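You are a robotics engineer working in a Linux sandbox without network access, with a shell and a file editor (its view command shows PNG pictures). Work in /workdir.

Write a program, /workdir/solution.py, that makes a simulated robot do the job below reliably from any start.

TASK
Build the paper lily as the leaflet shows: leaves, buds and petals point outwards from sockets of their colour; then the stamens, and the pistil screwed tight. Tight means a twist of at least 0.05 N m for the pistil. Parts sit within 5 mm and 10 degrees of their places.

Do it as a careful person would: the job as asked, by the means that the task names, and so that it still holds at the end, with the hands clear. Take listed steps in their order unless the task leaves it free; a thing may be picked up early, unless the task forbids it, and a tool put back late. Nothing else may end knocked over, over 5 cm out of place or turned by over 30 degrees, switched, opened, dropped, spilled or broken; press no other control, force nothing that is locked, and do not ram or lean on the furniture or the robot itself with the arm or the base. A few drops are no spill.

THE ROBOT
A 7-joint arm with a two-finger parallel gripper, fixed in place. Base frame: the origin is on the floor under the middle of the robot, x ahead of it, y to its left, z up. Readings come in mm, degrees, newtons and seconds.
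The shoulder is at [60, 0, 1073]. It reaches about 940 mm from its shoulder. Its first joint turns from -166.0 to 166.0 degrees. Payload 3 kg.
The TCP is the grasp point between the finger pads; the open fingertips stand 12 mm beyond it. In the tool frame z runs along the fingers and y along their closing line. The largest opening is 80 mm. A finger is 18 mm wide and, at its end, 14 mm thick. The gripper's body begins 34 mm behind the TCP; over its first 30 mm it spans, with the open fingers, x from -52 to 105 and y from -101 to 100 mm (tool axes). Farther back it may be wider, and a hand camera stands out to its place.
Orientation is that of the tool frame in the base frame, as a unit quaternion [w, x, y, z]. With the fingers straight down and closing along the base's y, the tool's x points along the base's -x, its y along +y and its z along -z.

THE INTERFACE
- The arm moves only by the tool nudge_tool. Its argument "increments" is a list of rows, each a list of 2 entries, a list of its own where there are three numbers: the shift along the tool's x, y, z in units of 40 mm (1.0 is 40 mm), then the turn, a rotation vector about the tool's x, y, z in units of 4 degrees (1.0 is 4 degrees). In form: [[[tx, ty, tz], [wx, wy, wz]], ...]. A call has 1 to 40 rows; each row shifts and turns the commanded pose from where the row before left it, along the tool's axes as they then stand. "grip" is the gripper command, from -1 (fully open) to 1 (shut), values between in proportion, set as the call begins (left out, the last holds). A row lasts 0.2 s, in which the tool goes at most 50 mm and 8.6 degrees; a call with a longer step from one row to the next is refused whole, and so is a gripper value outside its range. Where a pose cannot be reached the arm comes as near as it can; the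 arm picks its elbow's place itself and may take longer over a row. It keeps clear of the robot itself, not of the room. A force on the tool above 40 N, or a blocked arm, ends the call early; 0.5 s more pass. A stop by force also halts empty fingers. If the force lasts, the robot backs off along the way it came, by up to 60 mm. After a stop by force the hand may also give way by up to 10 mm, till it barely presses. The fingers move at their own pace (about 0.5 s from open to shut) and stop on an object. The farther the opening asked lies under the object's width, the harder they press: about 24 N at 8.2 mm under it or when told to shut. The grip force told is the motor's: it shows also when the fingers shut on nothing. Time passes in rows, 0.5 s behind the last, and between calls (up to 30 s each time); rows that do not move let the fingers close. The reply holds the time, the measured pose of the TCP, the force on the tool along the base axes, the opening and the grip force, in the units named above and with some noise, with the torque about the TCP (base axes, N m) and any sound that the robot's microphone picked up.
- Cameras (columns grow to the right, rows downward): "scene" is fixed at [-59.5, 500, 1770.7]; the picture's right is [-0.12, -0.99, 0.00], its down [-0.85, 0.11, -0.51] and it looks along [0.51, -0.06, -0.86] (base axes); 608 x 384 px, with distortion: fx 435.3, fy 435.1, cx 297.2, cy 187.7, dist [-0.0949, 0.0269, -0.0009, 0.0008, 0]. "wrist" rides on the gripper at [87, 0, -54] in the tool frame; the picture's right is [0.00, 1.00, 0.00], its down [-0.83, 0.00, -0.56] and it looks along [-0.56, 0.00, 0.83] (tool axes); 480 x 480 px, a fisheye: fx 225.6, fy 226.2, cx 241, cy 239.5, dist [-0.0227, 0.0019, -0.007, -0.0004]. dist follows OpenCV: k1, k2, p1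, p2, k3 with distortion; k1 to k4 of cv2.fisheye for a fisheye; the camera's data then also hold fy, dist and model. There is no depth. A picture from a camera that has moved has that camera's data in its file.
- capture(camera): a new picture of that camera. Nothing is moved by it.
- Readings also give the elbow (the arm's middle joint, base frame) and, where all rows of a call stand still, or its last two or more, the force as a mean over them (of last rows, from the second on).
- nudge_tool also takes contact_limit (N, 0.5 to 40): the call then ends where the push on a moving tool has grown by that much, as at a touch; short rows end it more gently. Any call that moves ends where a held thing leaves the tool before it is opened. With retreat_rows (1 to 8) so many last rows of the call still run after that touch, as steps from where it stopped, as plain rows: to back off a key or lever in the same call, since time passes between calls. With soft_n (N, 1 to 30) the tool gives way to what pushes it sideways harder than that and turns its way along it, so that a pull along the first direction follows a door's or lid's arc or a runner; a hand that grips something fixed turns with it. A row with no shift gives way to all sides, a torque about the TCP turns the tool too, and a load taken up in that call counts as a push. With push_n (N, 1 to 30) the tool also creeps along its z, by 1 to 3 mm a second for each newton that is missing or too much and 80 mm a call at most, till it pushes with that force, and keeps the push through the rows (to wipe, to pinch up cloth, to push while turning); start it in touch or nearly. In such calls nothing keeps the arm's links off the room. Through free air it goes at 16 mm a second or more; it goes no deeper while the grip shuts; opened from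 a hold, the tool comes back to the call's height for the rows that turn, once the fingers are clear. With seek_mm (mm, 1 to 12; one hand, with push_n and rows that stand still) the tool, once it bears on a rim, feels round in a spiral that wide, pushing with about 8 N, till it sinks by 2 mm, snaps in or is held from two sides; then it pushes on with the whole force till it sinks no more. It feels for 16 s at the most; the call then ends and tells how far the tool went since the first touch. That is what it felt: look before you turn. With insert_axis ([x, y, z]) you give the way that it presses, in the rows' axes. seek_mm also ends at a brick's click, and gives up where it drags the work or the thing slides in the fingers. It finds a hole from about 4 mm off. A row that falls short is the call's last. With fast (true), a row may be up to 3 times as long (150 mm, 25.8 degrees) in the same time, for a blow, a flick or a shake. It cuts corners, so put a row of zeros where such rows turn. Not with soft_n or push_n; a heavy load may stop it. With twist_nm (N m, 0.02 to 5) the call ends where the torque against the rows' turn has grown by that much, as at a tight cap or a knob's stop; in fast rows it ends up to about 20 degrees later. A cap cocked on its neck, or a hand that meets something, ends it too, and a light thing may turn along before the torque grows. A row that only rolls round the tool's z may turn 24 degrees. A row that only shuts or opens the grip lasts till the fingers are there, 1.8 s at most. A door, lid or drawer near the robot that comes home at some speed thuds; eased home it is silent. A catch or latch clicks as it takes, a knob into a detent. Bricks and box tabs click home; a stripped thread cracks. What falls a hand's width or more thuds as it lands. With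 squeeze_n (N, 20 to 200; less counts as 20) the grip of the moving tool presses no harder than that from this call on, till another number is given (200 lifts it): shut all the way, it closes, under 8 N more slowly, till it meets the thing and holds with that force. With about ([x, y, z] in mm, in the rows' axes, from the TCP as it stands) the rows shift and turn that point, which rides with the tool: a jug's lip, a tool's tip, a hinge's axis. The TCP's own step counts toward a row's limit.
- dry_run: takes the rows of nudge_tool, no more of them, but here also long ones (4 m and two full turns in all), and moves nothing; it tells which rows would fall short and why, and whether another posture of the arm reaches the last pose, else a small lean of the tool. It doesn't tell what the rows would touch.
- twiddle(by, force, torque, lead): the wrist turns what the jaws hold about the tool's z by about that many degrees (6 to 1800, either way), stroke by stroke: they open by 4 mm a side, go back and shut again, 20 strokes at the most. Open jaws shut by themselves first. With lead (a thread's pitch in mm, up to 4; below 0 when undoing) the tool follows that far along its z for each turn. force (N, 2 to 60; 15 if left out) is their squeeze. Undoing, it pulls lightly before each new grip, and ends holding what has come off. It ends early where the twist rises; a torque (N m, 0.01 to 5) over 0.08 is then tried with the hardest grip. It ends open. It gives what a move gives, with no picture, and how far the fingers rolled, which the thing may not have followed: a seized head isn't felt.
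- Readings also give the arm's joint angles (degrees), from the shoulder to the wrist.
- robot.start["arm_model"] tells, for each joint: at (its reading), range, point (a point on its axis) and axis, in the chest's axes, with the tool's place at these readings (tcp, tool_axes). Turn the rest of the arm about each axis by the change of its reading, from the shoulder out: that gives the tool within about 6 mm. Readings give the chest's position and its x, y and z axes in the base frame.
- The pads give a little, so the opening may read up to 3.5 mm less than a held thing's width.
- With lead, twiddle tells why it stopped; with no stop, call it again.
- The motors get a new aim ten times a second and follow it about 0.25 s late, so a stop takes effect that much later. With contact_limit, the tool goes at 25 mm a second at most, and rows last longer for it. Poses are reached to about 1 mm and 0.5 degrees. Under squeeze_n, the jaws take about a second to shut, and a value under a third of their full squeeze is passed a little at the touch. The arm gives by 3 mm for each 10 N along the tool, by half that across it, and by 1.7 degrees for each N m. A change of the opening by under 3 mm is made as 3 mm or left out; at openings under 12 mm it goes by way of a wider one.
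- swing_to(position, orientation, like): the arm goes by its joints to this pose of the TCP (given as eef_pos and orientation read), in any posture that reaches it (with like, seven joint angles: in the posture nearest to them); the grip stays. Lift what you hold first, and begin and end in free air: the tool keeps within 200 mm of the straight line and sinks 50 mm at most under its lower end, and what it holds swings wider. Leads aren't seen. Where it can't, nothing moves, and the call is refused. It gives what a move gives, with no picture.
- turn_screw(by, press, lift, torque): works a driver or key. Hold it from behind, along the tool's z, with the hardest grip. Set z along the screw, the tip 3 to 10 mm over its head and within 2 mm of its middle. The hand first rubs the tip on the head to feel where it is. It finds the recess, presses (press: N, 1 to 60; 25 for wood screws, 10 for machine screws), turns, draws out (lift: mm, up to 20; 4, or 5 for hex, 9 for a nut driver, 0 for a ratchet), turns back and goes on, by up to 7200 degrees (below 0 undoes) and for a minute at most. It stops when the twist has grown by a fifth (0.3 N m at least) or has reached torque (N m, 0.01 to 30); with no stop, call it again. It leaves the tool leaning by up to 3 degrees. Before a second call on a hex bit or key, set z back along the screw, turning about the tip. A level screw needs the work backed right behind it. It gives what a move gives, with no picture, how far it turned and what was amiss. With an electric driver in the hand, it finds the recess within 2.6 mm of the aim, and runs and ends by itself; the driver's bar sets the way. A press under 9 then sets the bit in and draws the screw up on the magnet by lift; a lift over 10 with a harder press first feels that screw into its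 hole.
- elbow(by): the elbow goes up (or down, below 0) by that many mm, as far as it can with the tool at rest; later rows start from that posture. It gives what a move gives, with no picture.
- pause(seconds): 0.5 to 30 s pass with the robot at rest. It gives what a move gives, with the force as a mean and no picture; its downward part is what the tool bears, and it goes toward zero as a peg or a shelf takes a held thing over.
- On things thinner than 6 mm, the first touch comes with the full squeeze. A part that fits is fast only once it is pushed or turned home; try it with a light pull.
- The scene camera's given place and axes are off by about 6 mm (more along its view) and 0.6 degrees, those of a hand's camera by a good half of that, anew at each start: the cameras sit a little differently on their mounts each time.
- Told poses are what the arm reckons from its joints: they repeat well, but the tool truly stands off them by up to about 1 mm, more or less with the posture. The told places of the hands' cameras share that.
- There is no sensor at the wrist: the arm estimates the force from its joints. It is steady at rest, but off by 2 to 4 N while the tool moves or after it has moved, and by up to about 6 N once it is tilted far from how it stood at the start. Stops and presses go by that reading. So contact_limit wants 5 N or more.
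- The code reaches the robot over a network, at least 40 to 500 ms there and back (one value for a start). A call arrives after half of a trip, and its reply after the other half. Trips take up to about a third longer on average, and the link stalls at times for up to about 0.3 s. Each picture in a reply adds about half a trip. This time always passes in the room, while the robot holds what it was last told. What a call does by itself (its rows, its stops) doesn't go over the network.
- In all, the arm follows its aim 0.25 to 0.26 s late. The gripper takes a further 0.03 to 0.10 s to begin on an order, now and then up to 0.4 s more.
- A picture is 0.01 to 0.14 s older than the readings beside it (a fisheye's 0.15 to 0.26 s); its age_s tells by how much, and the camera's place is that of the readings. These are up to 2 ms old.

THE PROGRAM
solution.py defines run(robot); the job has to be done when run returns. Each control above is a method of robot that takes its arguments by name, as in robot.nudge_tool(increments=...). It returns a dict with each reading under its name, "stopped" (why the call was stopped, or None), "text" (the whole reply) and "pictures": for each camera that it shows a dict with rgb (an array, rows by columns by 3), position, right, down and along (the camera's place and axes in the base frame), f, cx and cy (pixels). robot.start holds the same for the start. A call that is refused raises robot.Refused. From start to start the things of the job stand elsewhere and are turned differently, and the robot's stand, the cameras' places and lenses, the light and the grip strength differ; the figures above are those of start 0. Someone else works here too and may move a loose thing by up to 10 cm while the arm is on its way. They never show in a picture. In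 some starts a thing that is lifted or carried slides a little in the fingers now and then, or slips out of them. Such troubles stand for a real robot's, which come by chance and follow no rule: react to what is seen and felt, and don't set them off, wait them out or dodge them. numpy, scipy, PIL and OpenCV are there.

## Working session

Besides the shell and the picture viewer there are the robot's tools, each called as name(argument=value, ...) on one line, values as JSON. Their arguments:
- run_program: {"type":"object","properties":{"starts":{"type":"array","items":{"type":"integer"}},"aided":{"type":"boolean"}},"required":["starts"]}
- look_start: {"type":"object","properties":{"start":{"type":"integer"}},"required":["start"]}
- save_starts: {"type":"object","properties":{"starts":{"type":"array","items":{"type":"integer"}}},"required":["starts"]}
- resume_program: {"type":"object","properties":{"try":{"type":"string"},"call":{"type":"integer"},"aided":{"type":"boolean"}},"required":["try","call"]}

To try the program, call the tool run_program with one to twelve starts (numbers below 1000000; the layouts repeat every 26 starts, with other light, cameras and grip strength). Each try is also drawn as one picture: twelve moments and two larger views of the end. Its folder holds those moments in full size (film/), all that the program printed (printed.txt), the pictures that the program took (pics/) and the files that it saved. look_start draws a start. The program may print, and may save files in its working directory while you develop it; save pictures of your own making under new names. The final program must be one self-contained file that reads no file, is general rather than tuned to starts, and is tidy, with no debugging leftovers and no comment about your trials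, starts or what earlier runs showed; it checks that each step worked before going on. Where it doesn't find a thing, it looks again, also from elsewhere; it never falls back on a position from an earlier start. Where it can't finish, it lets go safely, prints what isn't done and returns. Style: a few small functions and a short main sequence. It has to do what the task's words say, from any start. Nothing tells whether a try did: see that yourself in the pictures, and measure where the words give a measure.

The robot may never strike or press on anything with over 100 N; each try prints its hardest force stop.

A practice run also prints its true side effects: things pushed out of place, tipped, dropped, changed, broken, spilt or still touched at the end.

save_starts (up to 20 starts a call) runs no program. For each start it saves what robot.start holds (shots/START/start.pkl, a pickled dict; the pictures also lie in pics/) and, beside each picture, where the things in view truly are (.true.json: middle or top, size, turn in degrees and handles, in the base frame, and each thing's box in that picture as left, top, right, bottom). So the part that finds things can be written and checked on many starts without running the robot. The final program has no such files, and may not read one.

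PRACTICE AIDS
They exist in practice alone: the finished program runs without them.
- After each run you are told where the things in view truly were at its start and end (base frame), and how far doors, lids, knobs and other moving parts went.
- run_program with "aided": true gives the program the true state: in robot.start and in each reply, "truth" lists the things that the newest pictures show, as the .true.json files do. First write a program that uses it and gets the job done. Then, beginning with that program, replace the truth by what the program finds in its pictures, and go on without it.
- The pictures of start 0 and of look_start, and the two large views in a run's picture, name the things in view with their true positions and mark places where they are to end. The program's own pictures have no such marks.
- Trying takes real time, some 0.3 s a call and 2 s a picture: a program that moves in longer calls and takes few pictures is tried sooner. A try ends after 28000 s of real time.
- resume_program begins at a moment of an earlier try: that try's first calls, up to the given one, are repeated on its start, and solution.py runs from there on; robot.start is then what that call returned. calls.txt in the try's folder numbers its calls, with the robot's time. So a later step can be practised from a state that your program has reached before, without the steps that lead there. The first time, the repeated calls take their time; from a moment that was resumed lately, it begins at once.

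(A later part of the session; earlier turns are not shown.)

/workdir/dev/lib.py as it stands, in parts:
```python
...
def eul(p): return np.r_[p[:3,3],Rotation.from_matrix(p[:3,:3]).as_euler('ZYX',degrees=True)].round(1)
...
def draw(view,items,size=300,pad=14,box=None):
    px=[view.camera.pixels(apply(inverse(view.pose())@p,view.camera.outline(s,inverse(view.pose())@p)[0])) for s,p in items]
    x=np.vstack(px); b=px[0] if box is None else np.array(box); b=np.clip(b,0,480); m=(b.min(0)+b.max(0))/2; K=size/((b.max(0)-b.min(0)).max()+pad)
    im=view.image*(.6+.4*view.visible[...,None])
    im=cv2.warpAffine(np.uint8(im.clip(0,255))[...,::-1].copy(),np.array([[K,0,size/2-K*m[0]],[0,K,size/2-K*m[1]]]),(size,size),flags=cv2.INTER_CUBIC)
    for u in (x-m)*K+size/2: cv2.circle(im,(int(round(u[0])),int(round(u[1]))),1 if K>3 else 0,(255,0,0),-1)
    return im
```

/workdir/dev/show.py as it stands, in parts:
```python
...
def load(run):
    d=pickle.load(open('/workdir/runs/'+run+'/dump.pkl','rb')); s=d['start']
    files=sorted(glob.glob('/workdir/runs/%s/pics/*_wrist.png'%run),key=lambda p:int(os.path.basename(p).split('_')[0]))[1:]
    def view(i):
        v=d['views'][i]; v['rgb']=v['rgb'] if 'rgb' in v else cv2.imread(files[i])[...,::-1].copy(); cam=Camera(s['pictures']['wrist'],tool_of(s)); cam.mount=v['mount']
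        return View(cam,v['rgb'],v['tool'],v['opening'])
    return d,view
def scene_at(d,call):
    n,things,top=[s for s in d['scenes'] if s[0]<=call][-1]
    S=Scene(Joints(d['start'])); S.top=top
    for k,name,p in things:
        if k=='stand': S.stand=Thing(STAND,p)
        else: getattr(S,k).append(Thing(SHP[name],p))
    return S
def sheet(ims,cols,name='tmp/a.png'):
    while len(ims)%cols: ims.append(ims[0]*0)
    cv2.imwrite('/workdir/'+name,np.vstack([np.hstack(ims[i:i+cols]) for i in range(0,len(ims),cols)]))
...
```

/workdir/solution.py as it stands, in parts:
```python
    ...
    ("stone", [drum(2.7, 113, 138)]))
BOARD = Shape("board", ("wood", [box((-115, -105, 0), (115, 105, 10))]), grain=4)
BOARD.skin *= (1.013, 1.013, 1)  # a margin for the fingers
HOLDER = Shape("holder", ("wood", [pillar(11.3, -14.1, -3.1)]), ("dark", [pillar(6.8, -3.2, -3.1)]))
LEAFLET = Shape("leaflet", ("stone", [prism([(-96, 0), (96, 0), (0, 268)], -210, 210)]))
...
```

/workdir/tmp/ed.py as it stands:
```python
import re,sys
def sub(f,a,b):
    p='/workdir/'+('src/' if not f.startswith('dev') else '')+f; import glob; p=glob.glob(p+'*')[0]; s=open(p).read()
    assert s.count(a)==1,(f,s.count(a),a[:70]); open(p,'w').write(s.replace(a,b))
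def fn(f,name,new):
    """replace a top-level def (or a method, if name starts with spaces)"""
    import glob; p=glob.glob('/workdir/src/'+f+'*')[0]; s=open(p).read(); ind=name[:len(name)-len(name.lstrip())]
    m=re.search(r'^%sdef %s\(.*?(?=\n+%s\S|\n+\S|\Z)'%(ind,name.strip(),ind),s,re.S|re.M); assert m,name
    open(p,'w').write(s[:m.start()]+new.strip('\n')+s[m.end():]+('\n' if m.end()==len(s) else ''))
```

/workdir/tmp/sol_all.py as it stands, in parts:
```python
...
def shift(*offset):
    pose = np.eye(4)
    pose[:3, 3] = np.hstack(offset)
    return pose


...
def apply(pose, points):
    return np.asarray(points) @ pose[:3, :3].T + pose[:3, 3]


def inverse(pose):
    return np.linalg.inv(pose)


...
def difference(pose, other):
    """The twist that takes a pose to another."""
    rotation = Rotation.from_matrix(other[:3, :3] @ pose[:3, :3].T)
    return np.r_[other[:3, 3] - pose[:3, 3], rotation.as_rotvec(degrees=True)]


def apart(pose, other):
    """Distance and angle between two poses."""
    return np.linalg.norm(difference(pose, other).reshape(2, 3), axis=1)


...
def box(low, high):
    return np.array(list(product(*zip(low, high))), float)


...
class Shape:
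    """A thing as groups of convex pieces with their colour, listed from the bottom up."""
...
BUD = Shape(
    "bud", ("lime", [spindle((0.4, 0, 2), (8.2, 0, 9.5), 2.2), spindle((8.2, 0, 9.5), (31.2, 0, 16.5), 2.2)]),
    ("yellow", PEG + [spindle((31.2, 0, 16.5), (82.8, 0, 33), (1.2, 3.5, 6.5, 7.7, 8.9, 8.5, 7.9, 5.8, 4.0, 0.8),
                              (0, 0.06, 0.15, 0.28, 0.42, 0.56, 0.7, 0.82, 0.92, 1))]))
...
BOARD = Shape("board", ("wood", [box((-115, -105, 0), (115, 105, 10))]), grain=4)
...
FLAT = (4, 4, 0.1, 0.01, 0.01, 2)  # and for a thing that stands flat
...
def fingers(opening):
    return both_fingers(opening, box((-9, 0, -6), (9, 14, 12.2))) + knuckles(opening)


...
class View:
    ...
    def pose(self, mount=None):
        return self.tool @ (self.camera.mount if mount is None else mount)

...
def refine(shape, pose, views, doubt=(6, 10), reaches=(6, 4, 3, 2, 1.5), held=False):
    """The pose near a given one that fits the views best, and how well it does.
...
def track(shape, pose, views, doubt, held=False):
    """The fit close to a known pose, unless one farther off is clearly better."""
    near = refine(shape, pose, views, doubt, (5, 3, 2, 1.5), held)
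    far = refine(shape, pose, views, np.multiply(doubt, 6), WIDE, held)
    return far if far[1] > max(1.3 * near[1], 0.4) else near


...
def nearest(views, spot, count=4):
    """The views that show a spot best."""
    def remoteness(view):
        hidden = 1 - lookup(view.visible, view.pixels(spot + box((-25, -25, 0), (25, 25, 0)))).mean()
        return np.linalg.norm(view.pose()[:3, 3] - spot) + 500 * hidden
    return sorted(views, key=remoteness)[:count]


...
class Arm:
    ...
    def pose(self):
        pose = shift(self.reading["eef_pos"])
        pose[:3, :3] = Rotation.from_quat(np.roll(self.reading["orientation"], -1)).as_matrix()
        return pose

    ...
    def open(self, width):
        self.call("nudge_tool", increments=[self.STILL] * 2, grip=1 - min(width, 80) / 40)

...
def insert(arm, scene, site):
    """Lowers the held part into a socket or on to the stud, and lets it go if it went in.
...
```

```bash
cd /workdir; W=105 ./lg 044_start108 425 470 "pick|carry|follow board|cl8|inspect" | head -9; cat > tmp/t1.py <<'EOF'
import sys; sys.path.insert(0,'dev')
from show import *
d,view=load('044_start108'); F=d['fits']; ims=[]
for f in range(len(F)):
    if F[f][5]=='pick' and F[f][0]=='bud' and len(F[f][3])==1 and 430<d['views'][F[f][3][0]]['call']<600:
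        v=F[f][3][0]; V=view(v); S=scene_at(d,d['views'][v]['call']); B=min(S.boards,key=lambda b:apart(b.pose,V.tool)[0])
        t=V.tool@shift(0,0,30); c=apply(inverse(B.pose)@t,np.vstack(fingers(30)[:2])); c=c[c[:,2]<12]
        bp,q=refine(BOARD,B.pose,[V],FLAT)
        print(v,'finger corners in board',c[np.argsort(abs(c[:,:2]/(115,105)).max(1))[:2]].round(1).tolist(),'board d',difference(B.pose,bp).round(1),'%.2f'%q)
        ims.append(draw(V,[(BUD,F[f][2]),(BOARD,B.pose)],330,pad=120))
sheet(ims[:3],3)
EOF
./py tmp/t1.py
```

```text
c427 inspect -> bud 594.7 368.6 776.8 146.9 2.4 0.3 r635 low 22.7
c434 f115 follow board v 90 91 q 0.72 (0.72 0.81) d 1.2 1.8 0.0 0.0 0.0 0.0
c434 inspect -> bud 568.1 53.5 745.7 -46.0 -0.1 79.3 r523 low 0.2
c434 carry 21.4 r-80l0o stand(617.3 332.5 849.2 -152.9 -0.0 -0.0) gap 0.0
c439 f117 pick bud v 92 q 0.90 d 0.3 -0.7 -0.3 -0.1 -1.3 0.0
c439 f118 pick bud v 90 91 92 q 0.93 d -0.0 -0.1 -0.6 -0.1 -0.5 0.1
c442 cl8 op 30.0 g0 F 1.7 1.9 1.4 stopped in row 5
c462 f120 follow board v 97 98 q 0.78 (0.78 0.79) d -0.2 0.3 0.0 0.0 0.0 -0.0
c462 inspect -> bud 567.9 53.4 745.6 -46.0 -0.2 79.0 r523 low 0.1
92 finger corners in board [[84.0, 107.2, 5.5], [66.9, 112.8, 6.6]] board d [-1.9 -2.5 -0.  -0.   0.  -0.1] 0.90
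99 finger corners in board [[82.5, 108.4, 3.1], [66.3, 113.7, 8.9]] board d [-2.2 -2.7  0.   0.  -0.   0. ] 0.97
106 finger corners in board [[83.2, 108.0, 3.0], [67.0, 113.4, 8.7]] board d [-2.9 -2.1 -0.   0.   0.   0. ] 0.69
115 finger corners in board [[84.7, 108.1, 4.5], [67.7, 113.9, 5.7]] board d [-3.3 -1.5 -0.   0.   0.   0.1] 0.70
122 finger corners in board [[82.1, 108.7, 2.7], [86.5, 121.9, 2.6]] board d [-0.7 -0.5 -0.   0.  -0.  -0.1] 0.94
```

View /workdir/tmp/a.png

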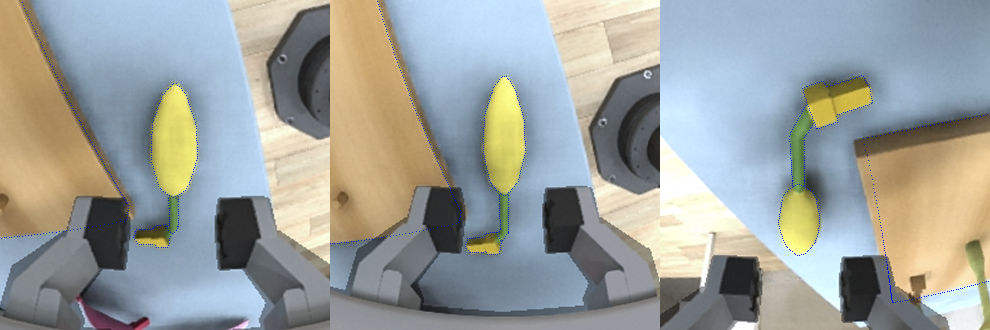

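```bash
cd /workdir; python3 - <<'EOF'
import json,glob,collections
c=collections.Counter()
for f in glob.glob('shots/**/*.true.json',recursive=True)+glob.glob('start0/**/*.true.json',recursive=True):
    j=json.load(open(f)); j=j if isinstance(j,list) else j.get('things',j)
    for t in j:
        if 'board' in t['name']: c[str(t.get('size'))]+=1; last=t
print(c,last)
EOF
cat > tmp/t1.py <<'EOF'
import sys; sys.path.insert(0,'dev')
from show import *
for run in ('044_start108','044_start110','044_start105'):
  d,view=load(run); S=scene_at(d,60); Vs=[view(i) for i in range(10)]
  for B in S.boards:
    vs=nearest(Vs,B.pose[:3,3]); r=[]
    for g in (0,1,2,3,4):
        sh=Shape('b',('wood',[box((-115-g,-105-g,0),(115+g,105+g,10))])); r.append('%.2f'%refine(sh,B.pose,vs,FLAT)[1])
    print(run,eul(B.pose)[:4],r)
EOF
./py tmp/t1.py
```

```text
Counter({'[230.0, 210.0, 21.0]': 22}) {'name': 'peg board', 'centre': [98.0, 599.0, 750.0], 'size': [230.0, 210.0, 21.0], 'yaw': -42.0, 'tilt': 0, 'foot_top_z': [740.0, 761.0], 'box': [261, 226, 378, 333]}
044_start108 [744.5  36.7 740.  134.7] ['0.68', '0.71', '0.63', '0.52', '0.44']
044_start108 [317.  462.7 739.9 134.8] ['0.75', '0.67', '0.63', '0.50', '0.43']
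044_start110 [247.7 462.5 739.9 135.2] ['0.78', '0.68', '0.53', '0.46', '0.44']
044_start110 [636.6   8.5 739.9 134.4] ['0.78', '0.66', '0.59', '0.52', '0.46']
044_start105 [ 96.8 600.2 739.8 138.1] ['0.78', '0.62', '0.46', '0.40', '0.42']
044_start105 [506.5 194.4 739.9 134.8] ['0.71', '0.60', '0.52', '0.41', '0.32']
```

```bash
cd /workdir; cat > tmp/t1.py <<'EOF'
import sys; sys.path.insert(0,'dev')
from show import *
T={'044_start108':[(742,35),(318,459)],'044_start110':[(247,460)],'044_start105':[(505,194),(98,599)],'044_start107':[(298,500)],'044_start109':[(672,35),(247,459)],'044_start112':[(137,559)],'043_start89':[(672,106),(247,530)],'043_start104':[(283,566)],'043_start111':[(318,530)]}
M={'box':BOARD,'top':Shape('b',('wood',[box((-115,-105,9.9),(115,105,10))])),'half':Shape('b',('wood',[box((-115,-105,6),(115,105,10))]))}
E={k:[] for k in M}
for run,ts in T.items():
    d,view=load(run); S=scene_at(d,60); Vs=[view(i) for i in range(10)]
    sets=[(B.pose,nearest(Vs,B.pose[:3,3])) for B in S.boards]+[(f[1],[view(i) for i in f[3]]) for f in d['fits'] if f[5]=='follow' and f[0]=='board'][:6]
    for p,vs in sets:
        t=min(ts,key=lambda t:np.hypot(*(p[:2,3]-t)))
        if np.hypot(*(p[:2,3]-t))<12:
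            for k,sh in M.items():
                q,u=track(sh,p,vs,FLAT); E[k].append((np.hypot(*(q[:2,3]-t)),u))
for k,e in E.items(): e=np.array(e); print(k,len(e),np.percentile(e[:,0],(50,75,90,100)),np.percentile(e[:,1],(0,10,50)))
EOF
./py tmp/t1.py
```

```text
box 59 [1.79 3.63 5.91 8.29] [0.46 0.55 0.78]
top 59 [0.82 1.67 5.42 9.82] [0.63 0.68 0.84]
half 59 [1.39 2.3  5.39 9.12] [0.44 0.67 0.79]
```

```bash
cd /workdir; cat > tmp/e.py <<'EOF'
from ed import *
sub('p1','''BOARD = Shape("board", ("wood", [box((-115, -105, 0), (115, 105, 10))]), grain=4)
BOARD.skin *= (1.013, 1.013, 1)  # a margin for the fingers
''','''BOARD = Shape("board", ("wood", [box((-115, -105, 9.9), (115, 105, 10))]), grain=4)  # its sides are too dark to fit
BOARD.skin *= (1.01, 1.01, 1)  # a margin for the fingers
''')
EOF
cd tmp && python3 e.py; cd ..; ./mk final; awk 'length>120{print FILENAME": "FNR": "$0}' src/*.py; python3 -m pyflakes solution.py 2>&1 | head; python3 - <<'EOF'
import re,ast
s=open('/workdir/solution.py').read(); t=ast.parse(s)
names=[n.name for n in ast.walk(t) if isinstance(n,(ast.FunctionDef,ast.ClassDef))]+[x.id for n in t.body if isinstance(n,ast.Assign) for g in n.targets for x in ast.walk(g) if isinstance(x,ast.Name)]+[a.name for n in t.body if isinstance(n,ast.ImportFrom) for a in n.names]
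print([n for n in names if len(re.findall(r'\b%s\b'%n,s))<2])
print(sorted(((n.end_lineno-n.lineno+1,n.name) for n in ast.walk(t) if isinstance(n,ast.FunctionDef)),reverse=True)[:12])
EOF
```

```text
1904 solution.py
src/p1_shapes.py: 67:         """A few points spread evenly over the surface, with their normals, scaled to a total of 1, and their colours."""
src/p2_vision.py: 13:            "orange": {"orange": 1, "pink": 0.8, "red": 0.6, "wood": 0.3}, "green": {"green": 1, "lime": 0.8}, "lime": {"lime": 1, "green": 0.9, "yellow": 0.4},
src/p2_vision.py: 52:         return points[..., :2] * (angle * np.polyval(self.lens, angle ** 2) / across)[..., None] * self.focus + self.centre
src/p2_vision.py: 151:             offset = steps[5:-5][best] + np.clip((before - after) / np.minimum(before - 2 * top + after, -1e-6) / 4, -1, 1)
src/p3_arm.py: 151:         return View(self.camera, self.robot.capture(camera="wrist")["pictures"]["wrist"]["rgb"], self.pose, self.opening)
src/p4_plan.py: 25:         (26, 9.2, 8), (30, 9.4, 6), (35, 9.8, 6), (40, 10.2, 6), (60, 6.3, 10), (75, 9.2, 10), (90, 9.2, 10), (110, 9.2, 10))]
src/p4_plan.py: 38:             cost = min(abs(roll) / 5, 3 + abs(roll) / 10) + 2 * max(0, depth - 9.2) + max(0, offset - 7) + abs(lean) / 40 + blinding / 4
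src/p5_scene.py: 129:             poses = (grounded(shape, shift(spot) @ turn(Z, yaw) @ attitude @ shift(-shape.middle)) for spot, yaw in places)
src/p6_moves.py: 100:             (510, 100), (510, 73), (510, 45), (510, 17), (510, -10), (710, -8), (710, 18), (710, 45), (710, 72), (710, 98)):
src/p6_moves.py: 445:         arc = [shift(apply(pivoted(pivot, Z, step * np.sign(angle)), spot) - spot) @ tool for step in range(-70, 130, 5)]
src/p7_job.py: 12:         return cKDTree(ghost).query(part.skin)[0].min() < 6 or not best_move(source, list(scene.rests(part)), grips(part.shape)).grip
python3.13: No module named pyflakes
['run']
[(38, 'insert'), (27, 'shift_stand'), (25, 'find_parts'), (24, 'solve'), (24, 'search'), (24, 'edges'), (23, 'outline'), (23, 'align'), (22, 'travel'), (22, 'take_hold'), (22, 'glide'), (22, 'collar_grips')]
```

```bash
cd /workdir && wc -l src/*.py && awk 'length>120{print FILENAME": "FNR": "$0}' src/*.py
```

```text
   96 src/p0_head.py
  209 src/p1_shapes.py
  391 src/p2_vision.py
  151 src/p3_arm.py
  244 src/p4_plan.py
  151 src/p5_scene.py
  502 src/p6_moves.py
  160 src/p7_job.py
 1904 total
src/p1_shapes.py: 67:         """A few points spread evenly over the surface, with their normals, scaled to a total of 1, and their colours."""
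src/p2_vision.py: 13:            "orange": {"orange": 1, "pink": 0.8, "red": 0.6, "wood": 0.3}, "green": {"green": 1, "lime": 0.8}, "lime": {"lime": 1, "green": 0.9, "yellow": 0.4},
src/p2_vision.py: 52:         return points[..., :2] * (angle * np.polyval(self.lens, angle ** 2) / across)[..., None] * self.focus + self.centre
src/p2_vision.py: 151:             offset = steps[5:-5][best] + np.clip((before - after) / np.minimum(before - 2 * top + after, -1e-6) / 4, -1, 1)
src/p3_arm.py: 151:         return View(self.camera, self.robot.capture(camera="wrist")["pictures"]["wrist"]["rgb"], self.pose, self.opening)
src/p4_plan.py: 25:         (26, 9.2, 8), (30, 9.4, 6), (35, 9.8, 6), (40, 10.2, 6), (60, 6.3, 10), (75, 9.2, 10), (90, 9.2, 10), (110, 9.2, 10))]
src/p4_plan.py: 38:             cost = min(abs(roll) / 5, 3 + abs(roll) / 10) + 2 * max(0, depth - 9.2) + max(0, offset - 7) + abs(lean) / 40 + blinding / 4
src/p5_scene.py: 129:             poses = (grounded(shape, shift(spot) @ turn(Z, yaw) @ attitude @ shift(-shape.middle)) for spot, yaw in places)
src/p6_moves.py: 100:             (510, 100), (510, 73), (510, 45), (510, 17), (510, -10), (710, -8), (710, 18), (710, 45), (710, 72), (710, 98)):
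src/p6_moves.py: 445:         arc = [shift(apply(pivoted(pivot, Z, step * np.sign(angle)), spot) - spot) @ tool for step in range(-70, 130, 5)]
src/p7_job.py: 12:         return cKDTree(ghost).query(part.skin)[0].min() < 6 or not best_move(source, list(scene.rests(part)), grips(part.shape)).grip
```

```bash
cd /workdir && cat src/p0_head.py && cat src/p7_job.py
```

```text
"""Builds the paper lily. Lengths are in mm, angles in degrees, poses are 4 x 4 matrices."""
from contextlib import suppress
from copy import copy
from dataclasses import dataclass, field, replace
from functools import cached_property, lru_cache
from itertools import chain, product

import cv2
import numpy as np
from scipy import ndimage
from scipy.spatial import ConvexHull, cKDTree
from scipy.spatial.transform import Rotation

TABLE = 740.0
SHOULDER = np.array([60.0, 0.0, 1073.0])
MAST = np.array([-160.0, 165.0])  # the pole on the robot's plate
X, Y, Z = np.eye(3)
CHANCE = np.random.default_rng(0)  # makes a second try differ from the first


class Trouble(Exception):
    """A step did not work out; the caller looks again and retries."""


# ---------------------------------------------------------------- poses

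def unit(vector):
    return np.asarray(vector, float) / np.linalg.norm(vector)


def shift(*offset):
    pose = np.eye(4)
    pose[:3, 3] = np.hstack(offset)
    return pose


def turn(axis, angle):
    pose = np.eye(4)
    pose[:3, :3] = cv2.Rodrigues(np.radians(angle) * np.asarray(axis, float))[0]
    return pose


def apply(pose, points):
    return np.asarray(points) @ pose[:3, :3].T + pose[:3, 3]


def inverse(pose):
    return np.linalg.inv(pose)


def placed(pose, position):
    """The orientation of a pose at another position."""
    return shift(np.asarray(position) - pose[:3, 3]) @ pose


def twisted(pose, twist):
    """A pose shifted by twist[:3] and turned about its own origin by twist[3:]."""
    return placed(turn(twist[3:], 1) @ pose, pose[:3, 3] + twist[:3])


def pivoted(pivot, axis, angle):
    """A turn about an axis through a point."""
    return shift(pivot) @ turn(axis, angle) @ shift(-pivot)


def difference(pose, other):
    """The twist that takes a pose to another."""
    rotation = Rotation.from_matrix(other[:3, :3] @ pose[:3, :3].T)
    return np.r_[other[:3, 3] - pose[:3, 3], rotation.as_rotvec(degrees=True)]


def apart(pose, other):
    """Distance and angle between two poses."""
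    return np.linalg.norm(difference(pose, other).reshape(2, 3), axis=1)


def tilt(pose):
    return np.degrees(np.arccos(np.clip(pose[2, 2], -1, 1)))


def azimuth(vector):
    return np.degrees(np.arctan2(vector[1], vector[0]))


def heading(angle):
    return turn(Z, angle)[:3, 0]


def radius(position):
    return np.linalg.norm((position - SHOULDER)[..., :2], axis=-1)


def downward(camera_side, lean=0.0):
    """A tool that points down, leaning its fingers towards the camera's side."""
    return turn(Z, camera_side) @ turn(Y, -lean) @ turn(X, 180)



# ---------------------------------------------------------------- making room

def clear(arm, scene, taken_up):
    """Sets aside the loose parts that would lie under or close beside what taken_up(shape) stands for."""
    def in_the_way(part):
        if np.linalg.norm(part.middle - scene.stand.pose[:3, 3]) > 280:
            return False
        ghost = thinned(np.vstack([taken_up(part.shape) + 6 * way for way in (X, -X, Y, -Y, -Z)]), 3)
        source = Site(part.shape, part.pose, np.vstack([scene.cloud(part), ghost]), arm.joints)
        return cKDTree(ghost).query(part.skin)[0].min() < 6 or not best_move(source, list(scene.rests(part)), grips(part.shape)).grip
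    for _ in range(10):
        part = next(filter(in_the_way, scene.loose), None)
        if part:
            views = inspect(arm, scene, part)
            if in_the_way(part):
                carry(arm, scene, part, views, way_aside(scene, part))


def clear_flower(arm, scene):
    """Makes room for the flower: each part has to be free once those that go on before it are mounted."""
    order = list(SEATS)
    clear(arm, scene, lambda shape: scene.finished(order[:order.index(shape)]))


def handicap(scene, pose):
    """How awkward the leaves' seats are for the arm with the stand in a pose."""
    furniture = np.vstack([thing.skin for thing in scene.furniture])
    if gap_in_plan(apply(pose, STAND.corners), furniture) < 5:
        return np.inf
    cloud, total = np.vstack([furniture, apply(pose, STAND.skin)]), 0
    for seat in SEATS[LEAF]:
        site = Site(LEAF, pose @ seat, cloud, scene.joints, scene.stand)
        flat = (grip for grip in grips(LEAF) if grip.cost < 1.5 and site.put(grip) < np.inf and site.effort(grip) < 9)
        total += min((site.strain(grip) for grip in flat), default=10)
    return total


def shift_stand(arm, scene, home):
    """Sets the stand a little nearer and turns it a little, if the arm cannot serve all its sockets otherwise."""
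    if handicap(scene, scene.stand.pose) < 1:
        return
    inward = -heading(azimuth(home[:3, 3] - SHOULDER))
    goal = min((shift(turn(Z, side)[:3, :3] @ inward * distance) @ home @ turn(Z, angle)
                for distance, side, angle in product((20, 42), (0, 40, -40), (0, 13, -13, 26, -26))),
               key=lambda pose: handicap(scene, pose) + apart(home, pose).sum() / 100)
    clear(arm, scene, lambda shape: apply(goal, STAND.skin))
    cloud = thinned(scene.cloud(scene.stand), 6)
    pinches = [turn(Z, yaw) @ shift(0, 1.5, 108.5) @ downward(side) for yaw in (0, 120, 240) for side in (0, 180)]
    pinch = next((pinch for pinch in pinches if all(
        slack(pose @ pinch, 62, cloud) > 5 and within_reach(arm, pose @ pinch, cloud)
        for pose in (scene.stand.pose, goal))), None)
    if pinch is None:
        return
    arm.open(62)
    travel(arm, scene, shift(0, 0, 50) @ scene.stand.pose @ pinch)
    if refine(STAND, scene.stand.pose, [arm.look()], (1.5, 1))[1] < 0.3 or arm.glide(
            scene.stand.pose @ pinch, step=4, contact_limit=8):
        raise Trouble("the stand is not under the fingers")
    arm.shut(40)
    arm.glide(shift(0, 0, 4) @ arm.aim, shift(0, 0, 4) @ goal @ pinch, goal @ pinch, step=2, rest=2)
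    scene.move_stand(arm.pose @ inverse(pinch))
    arm.open(62)
    arm.go(shift(0, 0, 50) @ arm.aim, step=10)
    locate_stand(arm, scene)


# ---------------------------------------------------------------- the job

def advance(arm, scene, shape):
    """Looks at the handiest part of a shape, and makes the next move with it unless it is in its seat."""
    if len(scene.spare(shape)) < scene.missing(shape) or len(scene.boards) < 2:
        survey(arm, scene)
    if not scene.spare(shape):
        raise Trouble(f"no {shape.name} is to be seen")
    part = min(scene.spare(shape), key=lambda part: (
        part.doubt != SOCKETED, len(part.barred) // 3, np.linalg.norm(part.middle - arm.pose[:3, 3])))
    views = inspect(arm, scene, part)
    if scene.sits(part):
        if shape is PISTIL:
            tighten(arm, scene, part)
        return scene.mount(part)
    seats = scene.seats(part)
    carry(arm, scene, part, views, first_move(scene.source(part), seats, scene.stops(part), part.grips), seats)


def build(arm, scene):
    """Mounts the parts in the leaflet's order, and looks the flower over at the end."""
    for _ in range(120):
        if not any(map(scene.missing, SEATS)):
            scene.review(persist(locate_stand, arm, scene))
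        shape = next(filter(scene.missing, SEATS), None)
        if shape is None:
            return
        persist(advance, arm, scene, shape)
    raise Trouble(f"the {shape.name} does not get to its seat")


def tighten(arm, scene, pistil):
    """Screws the pistil down till the twist rises, and once more to be sure of it."""
    cloud = thinned(scene.cloud(), 6)
    tools = (placed(downward(azimuth(pistil.middle - SHOULDER) + swivel), apply(pistil.pose, 67 * Z))
             for swivel in (0, 45, -45, 90, -90, 180))
    tool = next((tool for tool in tools if within_reach(arm, tool, cloud)), None)
    if tool is None:
        raise Trouble("the pistil is out of reach")
    arm.open(30)
    travel(arm, scene, shift(0, 0, HOVER) @ tool)
    arm.settle(tool, contact_limit=8)
    stops = 0
    for _ in range(6):
        stops = stops + 1 if "torque" in (arm.call("twiddle", by=720, force=15, torque=0.08, lead=1) or "") else 0
        if stops == 2:
            break
    arm.aim = arm.pose
    arm.open(30)
    arm.go(shift(0, 0, HOVER) @ arm.aim, step=10)
    if stops < 2:
        raise Trouble("the pistil does not get tight")


def free_hand(arm, scene):
    """Gets the hand empty and clear after a step went wrong."""
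    if arm.held and arm.opening < 3:
        give_up(arm, scene, grounded(arm.held.shape, arm.pose @ arm.held.pose))
    arm.glide(shift(0, 0, 30) @ arm.aim, step=10)
    if arm.held:
        put(arm, scene, [])


def persist(step, arm, scene, *arguments):
    """Does a step, and starts it anew whenever it goes wrong."""
    for attempt in range(10):
        try:
            if attempt:
                free_hand(arm, scene)
            if attempt and scene.stand:
                locate_stand(arm, scene)
            return step(arm, scene, *arguments)
        except Trouble as trouble:
            reason = trouble
    raise reason


def run(robot):
    arm = Arm(robot)
    scene = Scene(arm.joints)
    try:
        persist(survey, arm, scene)
        calibrate(arm.camera, persist(locate_stand, arm, scene), scene.stand)
        with suppress(Trouble):
            persist(shift_stand, arm, scene, scene.stand.pose)
            persist(clear_flower, arm, scene)
        build(arm, scene)
    except Trouble as trouble:
        left = [f"{scene.missing(shape)} x {shape.name}" for shape in SEATS if scene.missing(shape)]
        print(f"Stopped: {trouble}. Not done: {', '.join(left) or 'the last look'}.")
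    with suppress(Trouble):
        free_hand(arm, scene)
```

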